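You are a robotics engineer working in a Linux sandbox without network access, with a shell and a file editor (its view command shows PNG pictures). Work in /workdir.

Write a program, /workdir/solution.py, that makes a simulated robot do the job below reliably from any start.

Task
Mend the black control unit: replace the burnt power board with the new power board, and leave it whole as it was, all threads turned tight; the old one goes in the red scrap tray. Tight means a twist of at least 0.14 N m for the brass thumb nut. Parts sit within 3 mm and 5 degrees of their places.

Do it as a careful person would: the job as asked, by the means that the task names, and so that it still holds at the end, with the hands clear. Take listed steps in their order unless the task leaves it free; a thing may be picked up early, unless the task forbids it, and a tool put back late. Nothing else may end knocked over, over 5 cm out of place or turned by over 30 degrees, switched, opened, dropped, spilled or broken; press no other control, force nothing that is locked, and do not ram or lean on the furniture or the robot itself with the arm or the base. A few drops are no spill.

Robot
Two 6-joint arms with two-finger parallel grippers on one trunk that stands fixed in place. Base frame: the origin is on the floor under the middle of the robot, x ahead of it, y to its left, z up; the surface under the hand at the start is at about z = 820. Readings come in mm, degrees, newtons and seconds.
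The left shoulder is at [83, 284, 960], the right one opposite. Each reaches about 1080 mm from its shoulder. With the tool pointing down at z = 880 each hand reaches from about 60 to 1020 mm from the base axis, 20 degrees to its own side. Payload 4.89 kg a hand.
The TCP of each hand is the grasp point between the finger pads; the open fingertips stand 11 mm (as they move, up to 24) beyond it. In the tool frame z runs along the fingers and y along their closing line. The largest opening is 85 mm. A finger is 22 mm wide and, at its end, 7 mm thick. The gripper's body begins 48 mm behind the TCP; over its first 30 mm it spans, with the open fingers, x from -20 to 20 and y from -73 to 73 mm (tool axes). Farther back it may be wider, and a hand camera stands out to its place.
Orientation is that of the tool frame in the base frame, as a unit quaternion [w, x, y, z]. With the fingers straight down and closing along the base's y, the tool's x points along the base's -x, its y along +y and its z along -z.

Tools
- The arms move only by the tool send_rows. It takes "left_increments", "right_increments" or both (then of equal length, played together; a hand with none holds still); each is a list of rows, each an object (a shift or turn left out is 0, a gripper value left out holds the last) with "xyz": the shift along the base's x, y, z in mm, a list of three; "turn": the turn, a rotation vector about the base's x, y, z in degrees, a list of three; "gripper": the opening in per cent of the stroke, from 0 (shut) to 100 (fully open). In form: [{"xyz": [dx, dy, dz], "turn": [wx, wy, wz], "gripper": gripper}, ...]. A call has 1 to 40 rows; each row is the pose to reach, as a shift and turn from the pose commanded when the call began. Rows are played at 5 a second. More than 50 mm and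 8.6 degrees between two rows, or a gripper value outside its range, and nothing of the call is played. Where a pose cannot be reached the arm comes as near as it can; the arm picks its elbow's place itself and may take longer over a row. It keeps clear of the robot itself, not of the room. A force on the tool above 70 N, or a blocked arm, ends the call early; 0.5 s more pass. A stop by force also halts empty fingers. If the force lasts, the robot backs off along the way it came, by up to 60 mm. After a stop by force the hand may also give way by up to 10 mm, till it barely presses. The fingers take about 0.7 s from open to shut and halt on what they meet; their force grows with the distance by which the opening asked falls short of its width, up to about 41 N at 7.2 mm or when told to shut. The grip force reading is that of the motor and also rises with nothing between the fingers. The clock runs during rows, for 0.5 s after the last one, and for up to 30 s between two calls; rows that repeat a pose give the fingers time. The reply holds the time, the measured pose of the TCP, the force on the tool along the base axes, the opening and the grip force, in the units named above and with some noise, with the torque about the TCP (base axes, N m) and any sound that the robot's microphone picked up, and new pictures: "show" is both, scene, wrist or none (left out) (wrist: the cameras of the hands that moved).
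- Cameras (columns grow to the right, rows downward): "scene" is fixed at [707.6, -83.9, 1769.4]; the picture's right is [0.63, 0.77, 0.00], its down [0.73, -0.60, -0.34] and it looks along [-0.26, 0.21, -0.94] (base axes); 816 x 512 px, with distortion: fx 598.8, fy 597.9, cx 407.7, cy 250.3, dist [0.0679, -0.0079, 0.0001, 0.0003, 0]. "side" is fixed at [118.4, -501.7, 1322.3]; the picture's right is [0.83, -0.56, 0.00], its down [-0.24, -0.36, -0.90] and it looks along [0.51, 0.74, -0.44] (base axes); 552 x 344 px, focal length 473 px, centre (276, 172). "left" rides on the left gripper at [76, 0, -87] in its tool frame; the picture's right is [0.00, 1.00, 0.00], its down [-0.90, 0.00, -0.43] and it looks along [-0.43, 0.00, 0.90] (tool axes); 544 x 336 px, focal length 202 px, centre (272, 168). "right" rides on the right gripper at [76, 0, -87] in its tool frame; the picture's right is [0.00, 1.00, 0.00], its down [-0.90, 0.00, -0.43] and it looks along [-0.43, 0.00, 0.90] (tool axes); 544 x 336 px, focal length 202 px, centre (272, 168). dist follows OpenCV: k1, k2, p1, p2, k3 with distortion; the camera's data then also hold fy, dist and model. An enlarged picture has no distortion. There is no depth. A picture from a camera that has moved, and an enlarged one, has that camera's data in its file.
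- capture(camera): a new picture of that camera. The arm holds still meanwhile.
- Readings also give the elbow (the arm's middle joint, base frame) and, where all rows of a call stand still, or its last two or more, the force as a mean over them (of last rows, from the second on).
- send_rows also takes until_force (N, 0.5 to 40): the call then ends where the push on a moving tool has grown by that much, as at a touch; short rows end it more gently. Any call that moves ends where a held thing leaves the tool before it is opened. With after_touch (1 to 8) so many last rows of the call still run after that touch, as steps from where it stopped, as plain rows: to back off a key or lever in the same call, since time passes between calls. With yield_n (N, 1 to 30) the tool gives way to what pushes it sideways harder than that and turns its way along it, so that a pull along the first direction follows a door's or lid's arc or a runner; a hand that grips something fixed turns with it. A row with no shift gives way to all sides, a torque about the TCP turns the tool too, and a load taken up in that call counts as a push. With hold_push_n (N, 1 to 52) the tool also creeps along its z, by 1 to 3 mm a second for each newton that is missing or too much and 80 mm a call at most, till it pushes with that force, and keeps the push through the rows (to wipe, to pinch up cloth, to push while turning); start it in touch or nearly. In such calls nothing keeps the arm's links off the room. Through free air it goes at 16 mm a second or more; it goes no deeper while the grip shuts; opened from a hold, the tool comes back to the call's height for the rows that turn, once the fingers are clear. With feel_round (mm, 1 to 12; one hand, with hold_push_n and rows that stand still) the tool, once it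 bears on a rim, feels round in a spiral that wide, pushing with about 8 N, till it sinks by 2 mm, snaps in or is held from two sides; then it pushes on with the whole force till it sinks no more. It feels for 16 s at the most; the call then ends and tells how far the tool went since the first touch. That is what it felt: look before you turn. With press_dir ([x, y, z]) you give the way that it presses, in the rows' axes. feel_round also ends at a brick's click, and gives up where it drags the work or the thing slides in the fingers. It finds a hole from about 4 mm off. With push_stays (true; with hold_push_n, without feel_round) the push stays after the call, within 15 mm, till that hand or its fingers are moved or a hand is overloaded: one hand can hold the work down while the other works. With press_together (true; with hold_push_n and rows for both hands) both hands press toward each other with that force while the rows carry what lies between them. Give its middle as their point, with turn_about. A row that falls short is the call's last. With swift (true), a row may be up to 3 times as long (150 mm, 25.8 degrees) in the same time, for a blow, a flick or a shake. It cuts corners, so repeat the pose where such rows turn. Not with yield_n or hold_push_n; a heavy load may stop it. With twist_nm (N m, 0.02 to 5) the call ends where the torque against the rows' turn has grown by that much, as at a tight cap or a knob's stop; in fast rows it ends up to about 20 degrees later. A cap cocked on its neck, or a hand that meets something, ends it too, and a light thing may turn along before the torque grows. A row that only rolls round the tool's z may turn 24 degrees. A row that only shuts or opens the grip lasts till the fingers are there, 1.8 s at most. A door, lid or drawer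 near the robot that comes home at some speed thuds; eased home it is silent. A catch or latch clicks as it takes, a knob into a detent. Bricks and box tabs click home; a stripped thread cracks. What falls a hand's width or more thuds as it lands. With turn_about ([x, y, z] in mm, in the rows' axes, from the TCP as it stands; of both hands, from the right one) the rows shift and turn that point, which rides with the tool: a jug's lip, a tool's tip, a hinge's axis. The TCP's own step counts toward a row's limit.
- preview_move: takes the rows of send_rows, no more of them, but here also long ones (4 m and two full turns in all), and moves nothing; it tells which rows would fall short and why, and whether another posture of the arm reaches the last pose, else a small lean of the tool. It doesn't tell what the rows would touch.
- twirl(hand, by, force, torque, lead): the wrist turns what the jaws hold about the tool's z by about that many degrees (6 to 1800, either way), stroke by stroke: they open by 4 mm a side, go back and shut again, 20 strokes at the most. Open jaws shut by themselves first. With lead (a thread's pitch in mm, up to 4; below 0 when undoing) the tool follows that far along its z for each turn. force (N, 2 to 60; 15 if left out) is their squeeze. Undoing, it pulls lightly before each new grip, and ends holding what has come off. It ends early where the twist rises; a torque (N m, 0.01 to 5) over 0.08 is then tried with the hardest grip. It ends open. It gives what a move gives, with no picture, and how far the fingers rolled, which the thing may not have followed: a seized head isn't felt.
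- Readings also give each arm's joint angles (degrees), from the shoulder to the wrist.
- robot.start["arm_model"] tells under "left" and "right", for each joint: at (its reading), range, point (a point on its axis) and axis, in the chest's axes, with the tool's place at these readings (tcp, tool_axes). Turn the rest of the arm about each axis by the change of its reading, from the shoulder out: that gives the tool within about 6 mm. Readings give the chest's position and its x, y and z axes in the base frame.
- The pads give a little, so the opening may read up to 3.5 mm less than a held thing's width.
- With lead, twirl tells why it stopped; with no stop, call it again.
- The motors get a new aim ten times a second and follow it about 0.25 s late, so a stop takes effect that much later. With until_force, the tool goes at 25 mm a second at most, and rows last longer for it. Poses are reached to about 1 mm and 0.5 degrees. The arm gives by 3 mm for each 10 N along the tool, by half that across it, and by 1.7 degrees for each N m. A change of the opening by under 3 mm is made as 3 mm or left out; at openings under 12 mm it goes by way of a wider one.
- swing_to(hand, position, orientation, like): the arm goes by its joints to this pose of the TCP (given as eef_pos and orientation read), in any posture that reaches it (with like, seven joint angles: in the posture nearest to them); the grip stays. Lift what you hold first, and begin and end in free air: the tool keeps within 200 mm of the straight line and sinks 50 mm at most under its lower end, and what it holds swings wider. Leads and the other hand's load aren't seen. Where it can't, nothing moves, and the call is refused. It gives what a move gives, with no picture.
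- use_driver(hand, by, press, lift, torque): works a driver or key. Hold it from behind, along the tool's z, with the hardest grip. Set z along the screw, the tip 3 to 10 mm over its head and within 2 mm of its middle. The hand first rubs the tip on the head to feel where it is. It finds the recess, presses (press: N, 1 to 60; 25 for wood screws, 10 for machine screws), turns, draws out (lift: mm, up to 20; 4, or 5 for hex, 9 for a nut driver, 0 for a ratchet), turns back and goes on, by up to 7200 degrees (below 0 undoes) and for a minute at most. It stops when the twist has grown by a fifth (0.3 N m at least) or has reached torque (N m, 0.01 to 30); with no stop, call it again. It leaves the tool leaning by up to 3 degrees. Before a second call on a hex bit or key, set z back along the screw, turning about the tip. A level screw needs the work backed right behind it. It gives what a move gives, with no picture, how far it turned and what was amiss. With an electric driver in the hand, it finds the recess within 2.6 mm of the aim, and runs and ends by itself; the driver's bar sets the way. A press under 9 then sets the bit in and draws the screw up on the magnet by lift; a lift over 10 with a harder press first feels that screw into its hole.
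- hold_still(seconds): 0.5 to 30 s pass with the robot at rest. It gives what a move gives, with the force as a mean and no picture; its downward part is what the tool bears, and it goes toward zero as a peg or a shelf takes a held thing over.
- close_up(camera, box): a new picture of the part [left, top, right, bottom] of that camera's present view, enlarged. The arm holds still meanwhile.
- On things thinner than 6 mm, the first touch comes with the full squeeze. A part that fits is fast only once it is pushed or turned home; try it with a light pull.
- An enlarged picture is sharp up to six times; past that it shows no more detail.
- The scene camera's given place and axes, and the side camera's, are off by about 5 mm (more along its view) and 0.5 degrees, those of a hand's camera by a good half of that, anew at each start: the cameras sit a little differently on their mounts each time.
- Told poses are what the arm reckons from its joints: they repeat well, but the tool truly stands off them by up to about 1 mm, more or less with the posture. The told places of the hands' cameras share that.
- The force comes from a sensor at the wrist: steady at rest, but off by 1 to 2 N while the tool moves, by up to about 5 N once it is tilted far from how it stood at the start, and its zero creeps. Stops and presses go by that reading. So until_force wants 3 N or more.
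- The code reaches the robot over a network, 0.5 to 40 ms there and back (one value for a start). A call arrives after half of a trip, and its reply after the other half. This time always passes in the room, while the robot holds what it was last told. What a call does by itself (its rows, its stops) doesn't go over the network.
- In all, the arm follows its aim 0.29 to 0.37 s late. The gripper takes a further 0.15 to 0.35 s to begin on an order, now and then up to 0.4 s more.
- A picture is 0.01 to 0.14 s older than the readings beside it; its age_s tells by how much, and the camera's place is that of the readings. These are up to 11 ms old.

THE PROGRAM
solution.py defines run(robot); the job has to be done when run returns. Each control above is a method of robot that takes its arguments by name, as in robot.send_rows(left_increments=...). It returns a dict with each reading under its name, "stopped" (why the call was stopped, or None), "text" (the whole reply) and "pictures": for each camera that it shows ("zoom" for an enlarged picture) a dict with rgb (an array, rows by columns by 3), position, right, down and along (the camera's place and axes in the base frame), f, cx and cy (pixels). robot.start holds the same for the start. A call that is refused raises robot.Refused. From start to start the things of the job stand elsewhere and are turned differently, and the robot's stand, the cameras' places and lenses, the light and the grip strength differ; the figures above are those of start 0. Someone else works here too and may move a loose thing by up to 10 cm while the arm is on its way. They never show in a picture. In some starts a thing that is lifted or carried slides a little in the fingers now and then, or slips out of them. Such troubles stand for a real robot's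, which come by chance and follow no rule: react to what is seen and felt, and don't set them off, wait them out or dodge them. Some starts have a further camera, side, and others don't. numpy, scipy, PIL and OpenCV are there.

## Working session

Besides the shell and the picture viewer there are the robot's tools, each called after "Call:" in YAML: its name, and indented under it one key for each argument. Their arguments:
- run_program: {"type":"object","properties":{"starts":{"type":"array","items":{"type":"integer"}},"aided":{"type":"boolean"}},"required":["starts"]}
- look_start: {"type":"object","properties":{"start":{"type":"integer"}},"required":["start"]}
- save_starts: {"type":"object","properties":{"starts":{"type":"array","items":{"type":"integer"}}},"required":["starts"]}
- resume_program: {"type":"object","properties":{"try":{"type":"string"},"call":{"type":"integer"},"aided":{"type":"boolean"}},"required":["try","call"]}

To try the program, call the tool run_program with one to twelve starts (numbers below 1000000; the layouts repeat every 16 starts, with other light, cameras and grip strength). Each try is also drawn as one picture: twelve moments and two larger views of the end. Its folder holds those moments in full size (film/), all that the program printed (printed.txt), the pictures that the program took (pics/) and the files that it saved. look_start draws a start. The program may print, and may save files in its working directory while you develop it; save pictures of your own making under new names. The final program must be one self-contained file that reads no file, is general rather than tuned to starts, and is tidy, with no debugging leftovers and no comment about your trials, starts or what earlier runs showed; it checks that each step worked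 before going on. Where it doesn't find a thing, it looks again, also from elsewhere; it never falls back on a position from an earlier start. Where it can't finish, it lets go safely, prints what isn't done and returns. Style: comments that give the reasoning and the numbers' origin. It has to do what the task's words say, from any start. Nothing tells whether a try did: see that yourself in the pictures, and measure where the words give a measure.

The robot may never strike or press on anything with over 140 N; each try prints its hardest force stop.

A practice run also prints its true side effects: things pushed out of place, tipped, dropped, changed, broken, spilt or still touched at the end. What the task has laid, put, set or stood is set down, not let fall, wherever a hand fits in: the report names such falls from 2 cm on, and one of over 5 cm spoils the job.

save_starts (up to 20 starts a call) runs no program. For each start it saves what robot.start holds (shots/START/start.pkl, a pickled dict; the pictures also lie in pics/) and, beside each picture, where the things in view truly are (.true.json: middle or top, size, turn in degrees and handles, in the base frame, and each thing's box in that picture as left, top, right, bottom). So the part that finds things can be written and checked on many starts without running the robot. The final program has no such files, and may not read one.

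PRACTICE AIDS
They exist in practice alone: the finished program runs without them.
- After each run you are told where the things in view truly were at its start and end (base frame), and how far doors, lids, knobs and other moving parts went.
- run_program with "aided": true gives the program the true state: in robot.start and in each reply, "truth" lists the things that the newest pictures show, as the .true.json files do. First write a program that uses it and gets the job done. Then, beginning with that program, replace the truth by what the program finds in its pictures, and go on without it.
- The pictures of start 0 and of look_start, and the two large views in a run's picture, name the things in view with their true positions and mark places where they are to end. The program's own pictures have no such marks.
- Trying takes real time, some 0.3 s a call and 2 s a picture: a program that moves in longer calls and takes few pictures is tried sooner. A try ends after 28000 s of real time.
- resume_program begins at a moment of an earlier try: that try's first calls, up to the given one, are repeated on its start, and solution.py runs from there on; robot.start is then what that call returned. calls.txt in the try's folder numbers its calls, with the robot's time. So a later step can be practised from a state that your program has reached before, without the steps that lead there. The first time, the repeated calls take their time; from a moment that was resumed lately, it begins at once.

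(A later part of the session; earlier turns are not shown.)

View /workdir/dev/a.png

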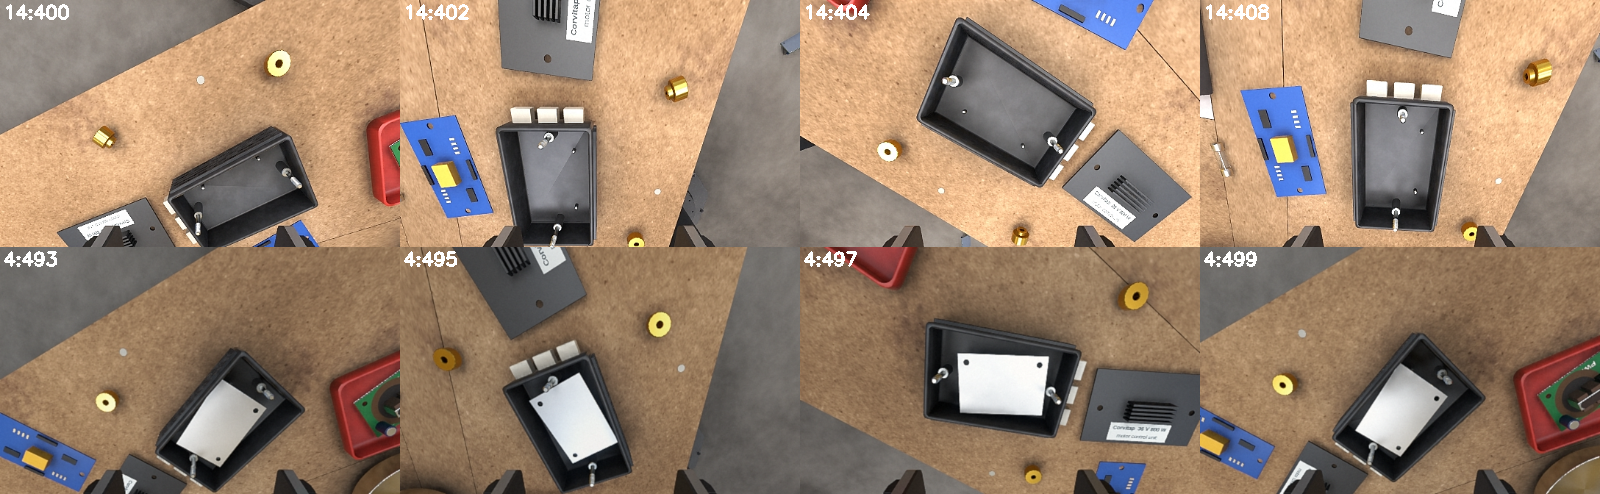

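```bash
cd /workdir/dev; cat t44.py; sed -n 1,175p src/20_parts.py
```

```text
# offline: locate with the recorded pictures
import glob,pickle,sys,time,base64,re,json,os
exec(open('/workdir/dev/vis.py').read())
for f in sorted(glob.glob('/workdir/dev/src/[67]*.py')): exec(compile(open(f).read(),f,'exec'))
import pickle as _pk; _n={}
exec(open('/workdir/dev/state.py').read())
np.set_printoptions(precision=1,suppress=True,linewidth=170)
class R:
    class Refused(Exception): pass
def cases(pattern,what):
    for d in sorted(glob.glob(f'/workdir/runs/{pattern}')):
        c=None
        for l in open(d+'/log.txt'):
            if l.startswith('STATE'): c=int(l.split()[1]) if what in l else None
            if c and l.startswith('      body '):
                yield d.split('/')[-1],c,eval(re.search(r'\[.*?\]',l).group(0)),l.split('q')[1].split('[')[0].strip(),l.split()[-1]; c=None
def job(a):
    run,c,calls,q0,t0=a; rep=restore_state(R(),base64.b64encode(pickle.load(open(f'/workdir/runs/{run}/states.pkl','rb'))[c]))
    th=rep.stray; h=rep.hand; vs=[load(run,k,h.mount) for k in calls]
    def circle(*a):
        for v in vs:
            T=v.told@inv(h.lens); h.readings['right_eef_pos']=T[:3,3]; x,y,z,w=Rotation.from_matrix(T[:3,:3]).as_quat(); h.readings['right_orientation']=[w,x,y,z]
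            rep.view=lambda *a,**k: v
            yield 'right'
    rep.circle=circle
    ev=rep.look_round(th,th.at[:3,3]); T,q=fit_body(ev,th.shape.body,th.at[:3,3],rep.surroundings(th))
    before=[o.at for o in rep.things]; t=time.time(); rep.check_neighbours(th,T,vs); t=time.time()-t
    moved=[f'{o.name[:9]} {(o.at-b)[:2,3]}' for o,b in zip(rep.things,before) if o.at is not b and not o.mounted]
    th.at=rep.sharpened(th,T,vs); s=f'{run[:3]}_{run[9:]}:{c} was q {q0} tilt {t0} | q {q:.0f} tilt {tilt_of(th.at):.0f} {th.at[:3,3]} {moved} {t:.0f}s'
    if th is rep.burnt and rep.scrapped(): return s+' scrapped'
    if rep.handy(th): return s+' handy'
    try: way,goal=rep.way_out(th); return s+f' w{way.width:.0f} lean {lean_of(way.at):.0f} cost {way.cost:.0f} goal {tilt_of(goal):.0f}'
    except Setback: return s+' NONE'
if __name__=='__main__':
    import multiprocessing as mp
    print('\n'.join(mp.Pool(2).map(job,list(cases(sys.argv[1],sys.argv[2])))))


# ----------------------------------------------------------------------------
# The parts. All sizes are those of the parts themselves, as measured. A part's
# frame lies in the middle of its underside, with x along its length and z up.
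# ----------------------------------------------------------------------------

# Weights on log R, G, B that make a face stand out from what surrounds it.
# Steps in these logs do not change with exposure or colour cast.
CUES = {
    'white': (0.33, 0.33, 0.33), 'dark': (-0.8, -0.2, 0.0),
    'green': (-1.0, 1.3, -0.3), 'blue': (-1.0, 0.0, 1.0),
    'red': (1.0, -1.0, 0.0), 'brass': (0.5, 1.0, -0.5),
}


def box_edge(half, z, cue, at=(0, 0), foot=None, flare=0.0, corner=2.0, step=3.5):
    """Points round a rectangle, a row each: place, foot, outward normal, cue.

    The foot is the edge below it, which forms the outline when seen from that side.
    On the long sides it stands out by flare.
    """
    rows = []
    for axis, side in itertools.product((0, 1), (-1, 1)):
        run = half[1 - axis] - corner
        for s in np.linspace(-run, run, int(2 * run / step) + 2):
            p, n = np.array([*at, z], float), np.zeros(3)
            p[axis] += side * half[axis]
            p[1 - axis] += s
            n[axis] = side
            rows.append([*p, *(p + axis * flare * n)[:2], z if foot is None else foot,
                         *n, *CUES[cue]])
    return np.array(rows)


def round_edge(radius, z, cue, places=((0, 0),), foot=None, count=12):
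    """The same for discs or, with a negative radius, holes."""
    rows = []
    for at, angle in itertools.product(places, np.arange(count) * 360 / count):
        n = heading(angle)
        p = np.array([*at, z]) + radius * n
        rows.append([*p, *p[:2], z if foot is None else foot, *n, *CUES[cue]])
    return np.array(rows)


@dataclass
class Block:
    """A solid box of one colour."""
    at: np.ndarray
    half: np.ndarray
    colour: str


def slab(half, bottom, top, colour, at=(0, 0)):
    return Block(pose((*at, (bottom + top) / 2)), np.r_[half, (top - bottom) / 2], colour)


def placed(body, T):
    return [Block(T @ block.at, block.half, block.colour) for block in body]


def outline(body):
    """The corners of a body's blocks, and the middles of their long edges and faces."""
    signs = list(itertools.product((-1, 0, 1), (-1, 0, 1), (-1, 1)))
    return np.concatenate([apply(block.at, block.half * signs) for block in body])


def clearance(points, blocks):
    """How far each point stays from the nearest of the blocks; below 0 inside one."""
    room = np.full(points.shape[:-1], np.inf)
    for block in blocks:
        beyond = abs(apply(inv(block.at), points)) - block.half
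        room = np.minimum(room, norm(np.maximum(beyond, 0), axis=-1) + np.minimum(beyond.max(axis=-1), 0))
    return room


@dataclass(eq=False)
class Shape:
    half: tuple             # half its length and width
    height: float
    face: float             # height of the face that paint describes
    paint: list             # for the search: colour, weight, half size, middle; later ones cover
    edges: np.ndarray       # for the fit
    body: list              # its blocks
    tall: bool = False      # its side walls may hide its outline
    grip_z: float = 0.0     # TCP height at which the fingertips end 3 mm over the face beside the grip
    grip_width: float = 0.0     # of what it is taken by: fins, heat sink or can
    grip_length: float = 0.0
    margin: tuple = (0, 0)  # room on the table that it needs beyond its half length and width
    pull: float = 3.5       # N; if lifting it takes more, it is caught or the case hangs on it


STUDS = ((52, 0), (-52, 0))         # the threaded studs, which also guide logic board and lid
PINS = ((34, -21), (-34, -21))      # the power board's locating pins
STUD_TIP, PIN_TIP, RIM, LID_TOP = 60.0, 13.0, 44.0, 47.0

LABEL = box_edge((35.2, 11.1), 6.6, 'white', at=(0, -27), step=2.5)
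LID_PAINT = [('table', 0.25, (80, 57), (0, 0)), ('dark', 0.0, (69, 47), (0, 0)),
             ('dark', 0.25, (63, 40), (0, 0)), ('dark', 0.25, (63, 11), (0, -27)),
             ('dark', 0.0, (39, 14), (0, -27)), ('white', 0.3, (34, 10), (0, -27))]
LID = Shape((65, 42), 19, 6, LID_PAINT, np.r_[LABEL, box_edge((65, 42), 6, 'dark', foot=3)],
            [slab((65, 42), 3, 6, 'dark'), slab((61, 38), 0, 3, 'dark'), slab((24, 10), 6, 19, 'dark'),
             slab((35, 11), 6, 6.6, 'white', (0, -27))], grip_z=33, grip_width=20.5, grip_length=48)
# The case's cooling fins stand out by 3 mm just under the rim, its connectors by 13 mm at one
# end; the rest of its margin is for the knuckles of a hand that works beside it.
CASE_BODY = [slab((65, 42), 0, 4, 'dark'), slab((6.5, 30), 8, 22, 'white', (71.5, 0)),
             *(slab((65, 3), 0, RIM, 'dark', (0, y)) for y in (-42, 42)),
             *(slab((1.5, 42), 0, RIM, 'dark', (x, 0)) for x in (-63.5, 63.5)),
             *(slab((4.5, 4.5), 4, 27.6, 'metal', stud) for stud in STUDS),
             *(slab((2, 2), 4, STUD_TIP, 'metal', stud) for stud in STUDS)]
UNIT = Shape((65, 42), 64, 47, LID_PAINT + [('brass', 0.2, (13, 13), stud) for stud in STUDS],
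             np.r_[LABEL + np.r_[0, 0, 41, 0, 0, 41, np.zeros(6)],
                   box_edge((65, 42), 47, 'dark', foot=37.7, flare=3, corner=11)],
             CASE_BODY, tall=True, grip_z=74, grip_width=20.5, margin=(16, 10), pull=9)
# The open case's outline is told by being bluer than the table, for by darkness alone
# the inner edge of its rim would pass for the outer one.
CASE = Shape((65, 42), 60, 43,
             [('table', 0.4, (80, 60), (0, 0)), ('dark', 0.0, (69, 48), (0, 0)),
              ('dark', 0.7, (64, 41), (0, 0)), ('table', -1.0, (52, 26), (0, 0))],
             np.r_[box_edge((65, 42), 42.6, 'blue', foot=37.7, flare=3, corner=11),
                   round_edge(1.6, STUD_TIP + 0.2, 'white', STUDS)],
             CASE_BODY, tall=True, margin=(16, 10))
LOGIC = Shape((59, 30), 15, 1.7,
              [('blue', -0.6, (68, 39), (0, 0)), ('blue', 1.1, (58, 29), (0, 0)),
               ('blue', -0.3, (12, 8), (0, 0))],
              np.r_[box_edge((59, 30), 1.7, 'blue', foot=0.5),
                    round_edge(-3.2, 1.7, 'blue', STUDS, foot=0.5),
                    box_edge((12.85, 8.85), 13.8, 'brass', foot=1.7)],
              [slab((59, 30), 0, 1.7, 'blue'), slab((12.85, 8.85), 1.7, 13.8, 'brass')],
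              grip_z=28.7, grip_width=18, grip_length=26)
# Holes on one side and capacitors on the other tell which way round a power board lies.
CAPACITORS = ((33.2, 16.1), (-33.2, 16.1))
POWER_MARKS = np.r_[round_edge(-2.7, 4, 'green', PINS), round_edge(4.9, 20.3, 'white', CAPACITORS)]
POWER_EDGES = np.r_[box_edge((42, 29), 4, 'green', foot=2.5, step=3), POWER_MARKS,
                    box_edge((21, 4.85), 20.6, 'white', corner=1)]
POWER_PAINT = [('green', -0.6, (51, 38), (0, 0)), ('green', 1.1, (41, 28), (0, 0)),
               ('green', 0.0, (22, 11), (0, 0))]
POWER_BODY = [slab((42, 29), 0, 2.5, 'metal'), slab((42, 29), 2.5, 4, 'green'),
              slab((21, 9.5), 4, 20.6, 'metal'), *(slab((4.5, 4.5), 4, 20.3, 'mixed', at) for at in CAPACITORS)]
POWER = Shape((42, 29), 22, 4, POWER_PAINT, POWER_EDGES, POWER_BODY, grip_z=31.5, grip_width=19, grip_length=42)
BURNT = replace(POWER, paint=POWER_PAINT + [('green', -0.4, (19, 20), (7, 0))],     # with its scorch mark
                body=POWER_BODY + [slab((22, 22), 4, 4.2, 'mixed', (7, 0))])
NUT = Shape((10, 10), 17, 15, [('brass', -0.6, (19, 19), (0, 0)), ('brass', 0.0, (13, 13), (0, 0)),
                               ('brass', 1.0, (8, 8), (0, 0))],
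            np.r_[round_edge(10.05, 17, 'brass', count=32), round_edge(-3.1, 17, 'brass', count=16)],
            [slab((10, 10), 0, 17, 'brass')],
            grip_z=31, grip_width=20.4, margin=(14, 14), pull=2.2)      # the margin is for the fingers
# The ends of the nut's collar and of its fluted body, which make its outline however it lies.
NUT_RIMS = np.array([radius * heading(angle) + (0, 0, z) for angle in range(0, 360, 12)
                     for radius, z in ((6.2, 0), (9.9, 4.8), (9.9, 16.3))])
NUT_MIDDLE = 10.0
TUMBLED = 25.0      # tilted by less, a nut rocks back onto its collar
TRAY_FLOOR = 4.0
TRAY = Shape((67.5, 50), 22, 21, [('red', -0.6, (78, 60), (0, 0)), ('red', 1.0, (66, 49), (0, 0))],
             box_edge((67.5, 50), 21, 'red', corner=12),
             [slab((62, 45), 0, TRAY_FLOOR, 'red'),
              *(slab((67.5, 2.5), 0, 22, 'red', (0, y)) for y in (-47.5, 47.5)),
              *(slab((2.5, 50), 0, 22, 'red', (x, 0)) for x in (-65, 65))], tall=True)

# Where the parts sit in the case.
POWER_SEAT, LOGIC_SEAT, LID_SEAT = pose((0, 0, 4)), pose((0, 0, 27.6)), pose((0, 0, 41))
NUT_SEATS = [pose((*stud, 47)) for stud in STUDS]
NUT_REST = 4.7      # how high over its seat a loose nut rests on the start of the thread


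def tipped(angle):
    """The pose of a nut that touches the level z = 0 with its middle over the origin, tipped toward x."""
    T = pose(turn=(0, angle, 0)) @ pose((0, 0, -NUT_MIDDLE))
    return lifted(T, -apply(T, NUT_RIMS)[:, 2].min())


def support(T):
    """The level frame in which a nut at T is so tipped, and the angle."""
    angle = np.degrees(np.arctan2(-T[2, 0], T[2, 2]))
    return T @ inv(tipped(angle)), angle
```

```bash
cd /workdir/dev; cat src/10_geometry.py src/40_arm.py
```

```text
# ----------------------------------------------------------------------------
# Poses: 4 x 4 matrices in the base frame, in mm and degrees.
# ----------------------------------------------------------------------------

UP = np.array([0.0, 0.0, 1.0])


def pose(xyz=(0, 0, 0), turn=(0, 0, 0)):
    """The pose with this shift and this rotation vector."""
    T = np.eye(4)
    T[:3, :3] = Rotation.from_rotvec(turn, degrees=True).as_matrix()
    T[:3, 3] = xyz
    return T


def flat(x, y, z, yaw=0.0):
    """The pose of a thing that lies level."""
    return pose((x, y, z), (0, 0, yaw))


HALF_TURN = flat(0, 0, 0, 180)


def lifted(T, height):
    return pose((0, 0, height)) @ T


def apply(T, points):
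    return np.asarray(points, float) @ T[:3, :3].T + T[:3, 3]


def turn_of(T):
    return Rotation.from_matrix(T[:3, :3]).as_rotvec(degrees=True)


def yaw_of(T):
    return np.degrees(np.arctan2(T[1, 0], T[0, 0]))


def tilt_of(T):
    return np.degrees(np.arccos(np.clip(T[2, 2], -1, 1)))


def levelled(T):
    return flat(*T[:3, 3], yaw_of(T))


def slid(start, T):
    """The pose nearest to T that a thing reaches from start by sliding on its support."""
    change = inv(start) @ T
    return start @ flat(*change[:2, 3], 0, yaw_of(change))


def apart(A, B):
    """Distance and angle between two poses."""
    return norm(A[:3, 3] - B[:3, 3]), norm(turn_of(inv(A) @ B))


def wrap(angle):
    return (angle + 180) % 360 - 180


def heading(angle):
    return np.array([np.cos(np.radians(angle)), np.sin(np.radians(angle)), 0.0])


# ----------------------------------------------------------------------------
# Moving.
# ----------------------------------------------------------------------------

TABLE = 820.0                       # the stated height of the table
TRANSIT = 112.0                     # TCP over it at which a held part clears the unit's nuts by 15 mm
DOWN = pose(turn=(0, 180, 0))       # fingers straight down, the camera toward -x
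OPEN = 85.0                         # largest opening
FINGERTIP = 24.0                    # how far nearly shut fingers reach beyond the TCP
REACH = 885.0                       # of an upright hand from its arm's base, by the links below
WRIST_TURN = 166.0                  # the wrist's last joint ends at 175 degrees either way
ELBOW_ROOM = 8.0                    # least gap between the two arms' balls


class Setback(Exception):
    """A step has not worked; the message says why."""


def fingertip(opening):
    """How far the fingers reach beyond the TCP; they swing back on an arc, to 11 mm when open."""
    return FINGERTIP - 13 * ((opening - 12) / (OPEN - 12)) ** 2


def pads(opening):
    """Points on both faces of the fingers, which are 22 mm wide and thicken from 7 mm to 31 at the joint."""
    return [(x, side * (opening / 2 + thick), fingertip(opening) - back)
            for x, side, back in itertools.product((-11, -5, 0, 5, 11), (-1, 1), range(0, 49, 6))
            for thick in (0, 7 + back / 2)]


def hand_balls(T, opening, fine=False):
    """Camera, the box behind the hand and the fingers as balls; with fine, the pads are points.

    Even when the fingers are shut, their knuckles stand out by over 60 mm.
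    """
    finger = [(4 + opening / 2, 8, 12), (10 + opening / 2, -15, 15), (12 + opening / 2, -45, 21),
              (34 + opening / 4, -45, 12), (50 + opening / 12, -68, 12)]
    balls = [(0, side * y, z, radius) for y, z, radius in finger for side in (-1, 1)]
    if fine:
        balls[:4] = [(*point, 0) for point in pads(opening)]
    balls = np.array(balls + [(76, 0, -97, 32), (-35, 0, -115, 30)])
    return np.c_[apply(T, balls[:, :3]), balls[:, 3]]


def lean_of(T):
    """By how much the tool points away from straight down."""
    return 180 - tilt_of(T)


class Arm:
    """One arm with its hand and camera. Poses are those of the tool."""

    def __init__(self, robot, name, readings):
        self.robot, self.name, self.readings = robot, name, readings
        self.side = 1 if name == 'right' else -1
        self.base = np.add(robot.start['chest position'], robot.start['arm_model'][name]['point'][0])
        # High in front of its own shoulder, an arm is out of the other's way and of the cameras'.
        self.home = self.upright(self.base + (340, 0, 210))
        self.aim = self.tool        # the commanded pose, from which rows count
        self.lens = inv(self.tool) @ View(robot.start['pictures'][name]).told
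        self.mount = np.eye(4)
        self.calibrated = False
        self.zero = 0.0             # the upward force that the open hand read last
        self.emptied = None         # where the fingers were when something last left them

    def read(self, key):
        return np.array(self.readings[f'{self.name}_{key}'], float)

    @property
    def tool(self):
        w, x, y, z = self.read('orientation')
        return pose(self.read('eef_pos'), Rotation.from_quat([x, y, z, w]).as_rotvec(degrees=True))

    def bearing(self, point):
        """Direction of the plane that the arm bends in, which passes 134 mm outside its wrist."""
        x, y = point[:2] - self.base[:2]
        return np.degrees(np.arctan2(y, x) - self.side * np.arcsin(134 / max(np.hypot(x, y), 135)))

    def split(self, T):
        """A pose as x, y, z, lean about x and y, and the wrist's turn from its middle."""
        axis = np.cross(-UP, T[:3, 2])
        lean = axis / (norm(axis) + 1e-12) * lean_of(T)
        yaw = yaw_of(pose(turn=-lean) @ T @ DOWN)
        return np.r_[T[:3, 3], lean[:2], wrap(yaw - self.bearing(T[:3, 3]))]

    def join(self, values):
        point, lean, turn = values[:3], values[3:5], values[5]
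        return pose(point, (*lean, 0)) @ flat(0, 0, 0, turn + self.bearing(point)) @ DOWN

    def upright(self, point, turn=0.0):
        return self.join(np.r_[point, 0, 0, turn])

    def links(self, T):
        """The ends of the links from the upper arm's middle to the palm, or None if T is out of reach.

        The lengths are those of arm_model; 8 mm of the full stretch are kept in hand. The upper
        arm runs 138 mm inside the forearm; each wrist joint's housing stands out behind it.
        """
        along = T[:3, 2]
        third = T[:3, 3] - 242 * along
        inward = heading(self.bearing(third) + 90 * self.side)
        link = self.side * np.cross(along, inward)
        link /= norm(link)
        second = third - 100 * link
        first = second - 134 * inward
        line = first - self.base
        length = norm(line)
        # When the hand leans, the last joint differs from the turn that split tells by up to 60 degrees.
        turn = self.split(T)[5]
        joint = turn + wrap(np.degrees(np.arctan2(-link @ T[:3, 1], -link @ T[:3, 0])) - turn)
        if not 200 < length < 425 + 392 - 8 or abs(turn) > WRIST_TURN + 2 or abs(joint) > 173:
            return None
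        part = (length ** 2 + 425 ** 2 - 392 ** 2) / (2 * length)
        over = self.side * np.cross(line, inward) * np.sqrt(425 ** 2 - part ** 2)
        elbow = self.base + (line * part + over) / length
        return np.array([((self.base + elbow) / 2 + 138 * inward, elbow + 138 * inward), (elbow, first),
                         (first - 20 * inward, second), (second - 20 * link, third),
                         (third - 20 * along, T[:3, 3] - 90 * along)])

    def reaches(self, *poses):
        return all(self.links(T) is not None for T in poses)

    def balls(self, T, opening, fine=False):
        """Links and hand as balls: x, y, z, radius.

        The links' radii take in the distance at which the robot stops one arm short of the other.
        Nothing stops them short of the room, so with fine they are taken far wider at the wrist.
        """
        radii = (97, 85, 70, 60, 43) if fine else (97, 45, 45, 45, 43)
        links = np.c_[self.links(T), np.tile(radii, (2, 1)).T[..., None]]
        return np.r_[np.linspace(links[:, 0], links[:, 1], 12).reshape(-1, 4), hand_balls(T, opening, fine)]

    def path(self, start, end, step=45.0, roll=22.0):
        """Poses on the straight way to end that keep the wrist within its range."""
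        a, b = self.split(start), self.split(end)
        spin = b[5] + self.bearing(b[:3]) - a[5] - self.bearing(a[:3])
        count = max(1, norm(b[:3] - a[:3]) / step, abs(spin) / roll + norm(b[3:5] - a[3:5]) / 8)
        return [self.join(values) for values in np.linspace(a, b, int(np.ceil(count)) + 1)[1:]]

    def play(self, steps, **options):
        """Send poses, each with an opening in mm or None, as one call; returns its reply.

        Only a call with options may end early without that being a setback.
        """
        rows = []
        for T, opening in steps:
            rows.append({'xyz': (T - self.aim)[:3, 3].tolist(),
                         'turn': turn_of(T @ inv(self.aim)).tolist()})
            if opening is not None:
                rows[-1]['gripper'] = 100 * opening / OPEN
        reply = self.robot.send_rows(**{f'{self.name}_increments': rows}, **options)
        self.readings.update(reply)
        self.aim = self.tool if reply['stopped'] or 'hold_push_n' in options else steps[-1][0]
        if 'held thing' in (reply['stopped'] or ''):
            self.emptied = self.tool
        elif reply['stopped'] and not options:
            raise Setback(f'the {self.name} arm was stopped ({reply["stopped"]})')
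        return reply

    def move(self, T, opening=None, step=45.0):
        """A move through free air; the last pose is repeated so that the arm has come to rest."""
        for _ in range(3):
            # swift only lets the wrist roll at its usual speed while the hand travels.
            steps = [(P, opening) for P in self.path(self.aim, T, step) + [T]]
            reply = self.play(steps[:40], swift=True)
            distance, angle = apart(self.tool, T)
            if reply['stopped'] and 'held thing' not in reply['stopped']:
                break
            if distance < 2.5 and angle < 1.5:
                return
            self.aim = self.tool
        raise Setback(f'the {self.name} arm did not get where it was sent ({reply["stopped"]})')

    def settle(self, T):
        """Aim anew until the tool stands within 0.4 mm and degrees of the upright line through T.

        About half of a miss is lasting; the rest comes by chance with each move.
        """
        for _ in range(6):
            if norm((self.tool - T)[:2, 3]) < 0.4 and apart(self.tool, T)[1] < 0.4:
                break
            self.aim = self.join((self.split(self.aim) + self.split(self.tool)) / 2)
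            self.move(T)

    def feel(self, T, gently, force=4.0):
        """Move to T until something is touched, the last gently mm at 10 mm/s; tells if so.

        A stop takes a third of a second, in which the push grows by 3 N for each mm.
        """
        share = min(1.0, gently / (apart(self.aim, T)[0] + 1e-9))
        near = self.join(share * self.split(self.aim) + (1 - share) * self.split(T))
        poses = self.path(self.aim, near, 5, 8) + self.path(near, T, 2, 8)
        return bool(self.play([(P, None) for P in poses + [T]], until_force=force)['stopped'])

    def set_fingers(self, opening):
        self.play([(self.aim, opening), (self.aim, None)])


def hover(T):
    """The pose over T at which a hand may travel; past a lean of 50 degrees its camera hangs lowest."""
    return lifted(T, max(0.0, TABLE + TRANSIT + 2.5 * max(0, lean_of(T) - 50) - T[2, 3]))


def is_low(arm):
    return (hover(arm.aim) - arm.aim)[2, 3] > 3


def gap(a, b):
    """The free space between two sets of balls."""
    return np.min(norm(a[:, None, :3] - b[:, :3], axis=-1) - a[:, None, 3] - b[:, 3])


def leeway(balls, blocks):
    """The free space between balls and blocks."""
    return np.min(clearance(balls[:, :3], blocks) - balls[:, 3])
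```

```bash
cd /workdir/dev; cat src/30_vision.py src/35_lying.py
```

```text
# ----------------------------------------------------------------------------
# Seeing: colours find a part roughly, its edges then give its pose.
# ----------------------------------------------------------------------------

class View:
    """An undistorted picture and the pose of the camera that took it."""

    def __init__(self, picture, mount=np.eye(4)):
        self.rgb = np.asarray(picture['rgb'], np.float32)
        self.f = picture['f']
        self.centre = np.array([picture['cx'], picture['cy']]) - 0.5    # counted from a pixel's middle
        self.told = np.eye(4)
        axes = np.array([picture[key] for key in ('right', 'down', 'along')]).T
        self.told[:3, :3] = Rotation.from_matrix(axes).as_matrix()
        self.told[:3, 3] = picture['position']
        self.mount = mount      # how the camera really sits, against its told pose

    def project(self, points, mount=None):
        """Pixels of base-frame points, and the size of a pixel there in mm."""
        camera = self.told @ (self.mount if mount is None else mount)
        local = (np.asarray(points) - camera[:3, 3]) @ camera[:3, :3]
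        pixel = np.maximum(local[..., 2], 1.0) / self.f
        return self.centre + local[..., :2] / pixel[..., None], pixel

    def holds(self, uv, margin=1):
        size = np.array(self.rgb.shape[1::-1])
        return np.all((uv >= margin) & (uv <= size - 1 - margin), axis=-1)

    def sample(self, uv):
        uv = uv.astype(np.float32)
        return cv2.remap(self.rgb, uv[..., 0], uv[..., 1], cv2.INTER_LINEAR,
                         borderMode=cv2.BORDER_REPLICATE)

    def colours(self, grid):
        """For each colour, how well (0 to 1) the points of a grid show it.

        Colours are judged against the tan table top, which takes out exposure and colour cast.
        """
        def tones(rgb):
            r, g, b = np.moveaxis(np.log(cv2.GaussianBlur(rgb, (0, 0), 0.7) + 8), -1, 0)
            return np.array([(r + g + b) / 3, r - g, g - b])

        def ramp(value, zero, one):
            return np.clip((value - zero) / (one - zero), 0, 1)

        all_over = tones(self.rgb)
        tan = (all_over[0] > 4) & (abs(all_over[1] - 0.3) < 0.18) & (abs(all_over[2] - 0.35) < 0.22)
        table = np.median(all_over[:, tan], axis=1) if tan.mean() > 0.02 else [4.95, 0.22, 0.29]
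        uv = self.project(grid)[0]
        rgb = self.sample(uv)
        light, red, yellow = tones(rgb) - np.reshape(table, (3, 1, 1))
        # The table is redder than grey by 0.22 and yellower by 0.29.
        grey = ramp(np.hypot(red + 0.22, yellow + 0.29), 0.26, 0.16)
        maps = {
            'table': ramp(np.hypot(red, yellow), 0.19, 0.09) * ramp(abs(light + 0.2), 0.72, 0.52),
            'dark': grey * ramp(light, 0.15, -0.1),
            'white': grey * ramp(light, 0.0, 0.25),
            'green': ramp(red, -0.27, -0.4) * ramp(yellow, -0.3, -0.2),
            'blue': ramp(yellow, -0.42, -0.55) * ramp(red, -0.2, -0.3),
            'red': ramp(red, 0.2, 0.35) * ramp(yellow, 0.05, -0.05),
            'brass': ramp(yellow, 0.08, 0.22) * ramp(abs(red), 0.4, 0.25),
            'brass or glare': (yellow > 0.3) & (red > -0.35) | (rgb[..., :2].min(axis=-1) > 249),
        }
        return {name: (value * self.holds(uv)).astype(np.float32) for name, value in maps.items()}


def level_grid(middle, radius, z, cell):
    steps = np.arange(-radius, radius + 1, cell)
    x, y = np.meshgrid(middle[0] + steps, middle[1] + steps)
    return np.stack([x, y, np.full_like(x, z)], axis=-1)


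def seek(view, shape, middle, radius, z):
    """Likely poses, best first, of a part that lies level at height z: (score, pose) pairs."""
    cell = 1.5 if shape is NUT else 3.0
    grid = level_grid(middle, radius + shape.half[0], z + shape.face, cell)
    maps = view.colours(grid)
    around = level_grid((0, 0), cell * np.ceil(norm(shape.paint[0][2]) / cell), 0, cell)
    yaws = [0] if shape is NUT else range(0, 360, 8)
    scores = []
    for yaw in yaws:
        local = apply(flat(0, 0, 0, -yaw), around)[..., :2]
        owner = np.full(local.shape[:2], -1)
        for i, (_, _, half, at) in enumerate(shape.paint):
            owner[np.all(abs(local - at) <= half, axis=-1)] = i
        kernels = {}
        for i, (colour, weight, _, _) in enumerate(shape.paint):
            kernels[colour] = kernels.get(colour, 0) + weight * (owner == i) / np.sum(owner == i)
        scores.append(sum(cv2.filter2D(maps[colour], -1, kernel, borderType=cv2.BORDER_CONSTANT)
                          for colour, kernel in kernels.items()))
    best, turn = np.max(scores, axis=0), np.argmax(scores, axis=0)
    found = []
    while len(found) < 3 and best.max() > 0.3:
        at = np.unravel_index(best.argmax(), best.shape)
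        found.append((best[at], flat(*grid[at][:2], z, yaws[turn[at]])))
        best[norm(grid - grid[at], axis=-1) < 1.6 * shape.half[1]] = 0
    return found


def match_edges(view, edges, T, reach):
    """Seek each edge point of a part at T in the picture, up to reach mm across its edge.

    Returns the points (part frame), where they were found, the edges' normals in the
    picture, which points are in view and which were found.
    """
    top, foot, outward, cue = (edges[:, i:i + 3] for i in (0, 3, 6, 9))
    uv, pixel = view.project(apply(T, top))
    along = view.project(apply(T, top + np.cross(UP, outward)))[0] - uv
    along /= norm(along, axis=1, keepdims=True) + 1e-9
    across = along[:, ::-1] * (-1, 1)
    foot_uv = view.project(apply(T, foot))[0]
    use_foot = np.sum((foot_uv - uv) * across, axis=1, keepdims=True) > 0
    points, uv = np.where(use_foot, foot, top), np.where(use_foot, foot_uv, uv)
    shown = view.holds(uv, margin=4)

    span = max(reach / np.median(pixel), 2.0)
    step = max(0.5, span / 30)
    offsets = np.arange(-np.ceil(span / step) - 6, np.ceil(span / step) + 7) * step
    line = uv[:, None] + offsets[None, :, None] * across[:, None]
    colour = np.mean([view.sample(line + k * along[:, None]) for k in (-1.2, 0, 1.2)], axis=0)
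    # The 8 grey levels added keep the grain of black faces from counting as an edge.
    level = np.einsum('nkc,nc->nk', np.log(colour + 8), cue)
    fall = -5 * gaussian_filter1d(level, 2.0, axis=1, order=1)      # about the step's height
    peak = (fall >= np.roll(fall, 1, 1)) & (fall >= np.roll(fall, -1, 1)) & (abs(offsets) <= span)
    merit = peak * np.sqrt(np.maximum(fall, 0)) * np.exp(-0.35 * (offsets / span) ** 2)
    best = np.argmax(merit, axis=1)
    found = shown & ((fall * peak)[np.arange(len(edges)), best] > 0.15)
    # Logs pull an edge toward its dark side, so its place is taken from the plain colours.
    change = np.sum(gaussian_filter1d(colour, 1.0, axis=1, order=1) ** 2, axis=2)
    weight = (change + 1e-6) * (abs(np.arange(len(offsets)) - best[:, None]) <= 4)
    place = uv + (weight @ offsets / weight.sum(axis=1))[:, None] * across
    return points, place, across, shown, found


def edge_misfit(view, matched, T, mount=None):
    """How far, in pixels, each point that was found lies off its edge."""
    points, place, across, _, found = matched
    return found * np.sum((view.project(apply(T, points), mount)[0] - place) * across, axis=1)


def clear_edges(view, shape, T):
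    """The edges of a part, less those of its outline behind which its own wall shows."""
    if not shape.tall:
        return shape.edges
    place, outward = shape.edges[:, :3], shape.edges[:, 6:9]
    outline = np.any(abs(place[:, :2]) >= shape.half, axis=1)
    facing = np.sum((apply(inv(T), view.told[:3, 3]) - place) * outward, axis=1) > -3
    return shape.edges[~(outline & facing)]


def agreement(view, edges, T):
    """The share of a part's edge points that the picture bears out.

    It is the lesser of two shares, along and across the part, because a part
    that has shifted lengthwise still bears out its long sides.
    """
    matched = match_edges(view, edges, T, 1.0)
    shown, found = matched[3:]
    tolerance = max(1.5, 0.4 / view.project(T[:3, 3])[1])
    good = found & (abs(edge_misfit(view, matched, T)) < tolerance)
    weight = edges[:, 6:8] ** 2
    return np.min(good @ weight / np.maximum(shown @ weight, weight.sum(axis=0) / 2 + 1))


def fit(views, shape, guess, slack, reach, calibrate=False):
    """Move a part's pose until its edges lie on those in the pictures; returns pose and agreement.

    slack: how far the guess may be off along and about the part's axes (mm, degrees).
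    reach: how far from the guess edges are sought at first (mm).
    With calibrate, the mount of the views' camera is fitted too.
    """
    # The mount's slack is the stated error of a hand's camera.
    slack = np.array([*slack, *([3, 3, 3, 0.4, 0.4, 0.4] if calibrate else [])], float)
    edges = [clear_edges(view, shape, guess) for view in views]
    x = np.zeros(len(slack))

    def unpack(x):
        d = x * slack
        return guess @ pose(d[:3], d[3:6]), pose(d[6:9], d[9:]) if calibrate else None

    def misfit(x):
        T, mount = unpack(x)
        return np.concatenate([edge_misfit(v, m, T, mount) for v, m in zip(views, matches)])

    for reach in np.r_[np.geomspace(reach, 1.0, 4), 1.0]:
        T = unpack(x)[0]
        matches = [match_edges(v, e, T, reach) for v, e in zip(views, edges)]
        # Ever narrower weights let go of points that fell on fingers, shadows or other things.
        widest = max(1.0, 0.5 * reach / views[0].project(T[:3, 3])[1])
        for width in np.geomspace(widest, max(0.7, widest / 4), 4):
            weight = 1 / (1 + (misfit(x) / width) ** 2) / width
            x = least_squares(lambda x: np.r_[misfit(x) * weight, x], x, method='lm', max_nfev=40).x
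        if calibrate:
            for view in views:
                view.mount = unpack(x)[1]
    T = unpack(x)[0]
    return T, np.mean([agreement(v, e, T) for v, e in zip(views, edges)])


def fit_outline(views, guess):
    """The pose of a nut that may have tipped over, from the brass blobs near a guess, or None.

    Blob and nut are compared by how far they extend in 36 directions of each picture.
    """
    middle = apply(guess, (0, 0, NUT_MIDDLE))
    grid = level_grid(middle, 40, middle[2], 0.4)
    directions = np.array([heading(angle)[:2] for angle in range(0, 360, 10)]).T
    extents = []
    for view in views:
        blobs = label(binary_closing(view.colours(grid)['brass or glare'], iterations=5))[0]
        weights = np.bincount(blobs.ravel(), np.exp(-norm(grid - middle, axis=-1) / 10).ravel())[1:]
        if not weights.size:
            return None
        extents.append((view.project(grid[blobs == weights.argmax() + 1])[0] @ directions).max(axis=0))

    def misfit(x):
        rims = apply(flat(*x[:4]) @ tipped(x[4]), NUT_RIMS)
        shown = [view.project(rims) for view in views]
        return np.concatenate([((uv @ directions).max(axis=0) - extent) * pixel.mean()
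                               for (uv, pixel), extent in zip(shown, extents)])

    # It rests on its collar, on collar and body at 53 degrees, or on its side. On its head,
    # it has the same outline from above as upright.
    level, angle = support(guess)
    starts = [(yaw_of(level), angle), (0, 180 * (angle > 135)), *itertools.product(range(0, 360, 45), (53, 90))]
    fits = [least_squares(lambda x: np.r_[misfit(x), (x[2] - level[2, 3]) / 8, (x[3:] - start) / (100, 20)],
                          [*level[:3, 3], *start], x_scale=(1, 1, 1, 5, 5),
                          loss='cauchy', f_scale=0.5, max_nfev=25) for start in starts]
    fits[0].cost *= 0.6     # one picture may leave it open which way the nut leans
    x = min(fits, key=lambda found: found.cost).x
    if np.percentile(abs(misfit(x)), 70) > 0.7 or abs(x[2] - level[2, 3]) > 20:
        return None
    x[3:] = x[3] + 180 * (wrap(x[4]) < 0), abs(wrap(x[4]))
    if abs(x[4] - 90) > 90 - TUMBLED:       # it stands on one of its ends
        end = 180 * round(x[4] / 180)
        x[2:] = x[2] + apply(tipped(x[4]) - tipped(end), UP * NUT_MIDDLE)[2], yaw_of(level), end
    if len(views) == 1:     # one picture tells its distance badly, so it keeps its height
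        way = x[:3] + UP * NUT_MIDDLE - views[0].told[:3, 3]
        x[:3] += way * (level[2, 3] - x[2]) / way[2]
    return flat(*x[:4]) @ tipped(x[4])


def bare_table(view, grid):
    """Which points of a grid on the table, with their neighbours, show bare table top."""
    # Seen coarsely or at a flat angle, a small thing such as a fuse would be missed.
    way = view.told[:3, 3] - grid
    sharp = view.project(grid)[1] * norm(way, axis=-1) / np.maximum(way[..., 2], 1) < 3.5
    return binary_erosion(sharp & (view.colours(grid)['table'] > 0.6))


def islands(bare, largest):
    """The patches of fewer than that many points that lie amid bare table."""
    patches = label(~bare)[0]
    return ~bare & (np.bincount(patches.ravel())[patches] < largest)


# ----------------------------------------------------------------------------
# Seeing how a fallen board lies: it may lean on something, stand on an edge or be
# upside down. Its pose is the one at which its faces cover most of their own colours.
# ----------------------------------------------------------------------------

# What a square millimetre of each colour counts for: most for the small marks, and less
# for metal, which mirrors and so looks dark, white or merely smooth.
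WORTH = {'green': 1, 'blue': 1, 'brass': 3, 'white': 3, 'dark': 0.7, 'metal': 0.7, 'mixed': 0}


def skin(body, step):
    """Points about a step apart on a body's outside: places, weighted normals and colours' numbers.

    A thin face counts as 5 mm wide, for a board on its edge may show nothing else.
    """
    rows = []
    for block, axis, side in itertools.product(body, range(3), (-1, 1)):
        counts = np.ceil(2 * block.half / step)
        ticks = [[side] if i == axis else (2 * np.arange(n) + 1) / n - 1 for i, n in enumerate(counts)]
        places = apply(block.at, list(itertools.product(*ticks)) * block.half)
        normal = side * np.eye(3)[axis]
        weight = WORTH[block.colour] * np.prod(np.delete(np.maximum(2 * block.half / counts, 5), axis))
        rows += [(place, weight * normal, list(WORTH).index(block.colour))
                 for place in places[clearance(places + 0.1 * normal, body) > 0]]
    return [np.array(column) for column in zip(*rows)]


def smooth(view):
    """Where a picture has under half the table's grain, out to the edges that the filters blur."""
    grey = np.log(view.rgb.mean(axis=-1) + 8)
    grain = gaussian_filter(abs(gaussian_filter(grey, 1) - gaussian_filter(grey, 2.5)), 2.5)
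    return binary_dilation(binary_erosion(grain < np.percentile(grain, 40) / 2, iterations=3), iterations=10)


class Evidence:
    """What one picture says for (1) or against (-1) each colour of a sought part.

    Colours that the known blocks account for say nothing, and neither do the plain
    ones where the table is not bare; is_bare tells that of points on it.
    """

    def __init__(self, view, blocks, is_bare):
        self.view, self.camera = view, view.told @ view.mount
        eye = self.camera[:3, 3]
        v, u = np.indices(view.rgb.shape[:2])
        rays = np.dstack([(np.dstack([u, v]) - view.centre) / view.f, np.ones_like(u)]) @ self.camera[:3, :3].T
        self.depth = (TABLE - eye[2]) / np.minimum(rays[..., 2], -0.01)
        self.pixel = np.median(self.depth) / view.f
        ground = eye + rays * self.depth[..., None]
        plain = ('dark', 'white', 'smooth')
        maps, known = view.colours(ground), dict.fromkeys(plain, ~is_bare(ground))
        maps['smooth'] = smooth(view) * (1 - np.max([maps[hue] for hue in ('red', 'green', 'blue')], axis=0))
        for block in blocks:
            sides = np.array([-block.half, block.half]) - apply(inv(block.at), eye)
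            depths = sides[:, None, None] / (rays @ block.at[:3, :3])
            entry = depths.min(axis=0).max(axis=-1)
            hit = entry < depths.max(axis=0).min(axis=-1)
            self.depth[hit] = np.minimum(self.depth, entry)[hit]
            for colour in (block.colour, 'smooth') if block.colour in maps else plain:
                known[colour] = known.get(colour, False) | hit
        for colour, where in known.items():     # the fall may have pushed a thing by a few mm
            maps[colour] = np.minimum(maps[colour], 1 - 0.5 * self.spread(np.float32(where), 4))
        maps.update(metal=np.max([maps[colour] for colour in plain], axis=0), mixed=0 * maps['dark'])
        self.sharp = self.maps = np.array([2 * maps[colour] - 1 for colour in WORTH])

    def spread(self, image, by):
        return cv2.dilate(image, np.ones((2 * round(by / self.pixel) + 1,) * 2))

    def soften(self, blur):
        """Let a pose that is off by about so many mm still find its colours."""
        sigma = max(blur / self.pixel / 1.5, 0.5)
        self.maps = np.array([cv2.GaussianBlur(self.spread(image, blur / 2), (0, 0), sigma)
                              for image in self.sharp])
        self.maps[:, [0, -1]] = self.maps[:, :, [0, -1]] = 0    # nothing is known beyond the picture

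    def says(self, poses, places, colours):
        """What it says of each place of a part at each of the poses."""
        local = np.float32(inv(self.camera) @ poses)[:, :3] @ np.float32(np.c_[places, np.ones(len(places))].T)
        u, v = (np.clip(local[:, i] / local[:, 2] * self.view.f + self.view.centre[i] + 0.5,
                        0, self.depth.shape[1 - i] - 1).astype(int) for i in (0, 1))
        return self.maps[colours, v, u] * (local[:, 2] < self.depth[v, u] + 4)

    def score(self, poses, places, normals, colours):
        """The area, as seen from 230 mm, that speaks for each pose, less that against it."""
        eye = (inv(poses) @ self.camera[:, 3])[:, :3]
        facing = np.maximum(eye @ normals.T - np.sum(places * normals, axis=1), 0)
        return np.sum(self.says(poses, places, colours) * facing, axis=1) * 230 ** 2 / norm(eye, axis=1) ** 3


def stack(turns, pivots, targets):
    """Poses that turn by the rotations and bring each pivot to its target."""
    poses = np.tile(np.eye(4), (len(turns), 1, 1))
    poses[:, :3, :3], poses[:, :3, 3] = turns.as_matrix(), targets - turns.apply(pivots)
    return poses


def fit_body(evidence, body, place, blocks):
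    """The pose of a body within 170 mm of a place, among known blocks, and its score.

    Random poses that put a colour where most views show it are bred, ever fewer and finer.
    """
    random = np.random.default_rng()
    corners = outline(body)

    def score(poses):
        # It rests on something, and is inside nothing.
        points = corners @ poses[:, :3, :3].transpose(0, 2, 1) + poses[:, None, :3, 3]
        room = np.minimum(clearance(points, blocks), points[..., 2] - TABLE).min(axis=1)
        return (np.mean([one.score(poses, places, normals, colours) for one in evidence], axis=0)
                - 25 * np.maximum(abs(room) - 1 - blur / 2, 0))

    space = np.r_[place[:2], TABLE] + random.uniform((-170, -170, 0), (170, 170, 75), (400000, 3))
    places, _, colours = skin(body, 14)
    for one in evidence:
        one.soften(3)
    poses = []
    for colour in set(colours):
        votes = sum(one.says(np.eye(4)[None], space, colour)[0] > 0.2 for one in evidence) ** 6 + 1e-9
        pivots = random.choice(places[colours == colour], 12000)
        targets = random.choice(space, len(pivots), p=votes / votes.sum())
        poses.extend(stack(Rotation.random(len(pivots), random), pivots, targets))
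    poses = np.array(poses)
    for step, blur, parents, children, rounds in ((14, 5, 300, 10, 6), (10, 3, 60, 20, 8),
                                                  (7, 1.5, 12, 40, 10), (4, 0.6, 3, 60, 12)):
        places, normals, colours = skin(body, step)
        for one in evidence:
            one.soften(blur)
        scores = np.concatenate([score(some) for some in np.array_split(poses, len(poses) // 3000 + 1)])
        poses = poses[np.argsort(-scores)[:parents]]
        for _ in range(rounds):
            sizes = blur * 2 ** random.uniform(-1.5, 1.5, (parents * children, 1))
            sizes[::children] = 0       # the parent stays in the race
            turns, shifts = random.normal(0, [[[1.5]], [[0.6]]], (2, len(sizes), 3)) * sizes
            pivots = random.choice(corners, len(sizes))
            poses = np.repeat(poses, children, axis=0) @ stack(Rotation.from_rotvec(turns, degrees=True),
                                                               pivots, pivots + shifts)
            scores = score(poses).reshape(parents, children)
            poses = poses.reshape(parents, children, 4, 4)[range(parents), scores.argmax(axis=1)]
    return poses[scores.max(axis=1).argmax()], scores.max()
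```

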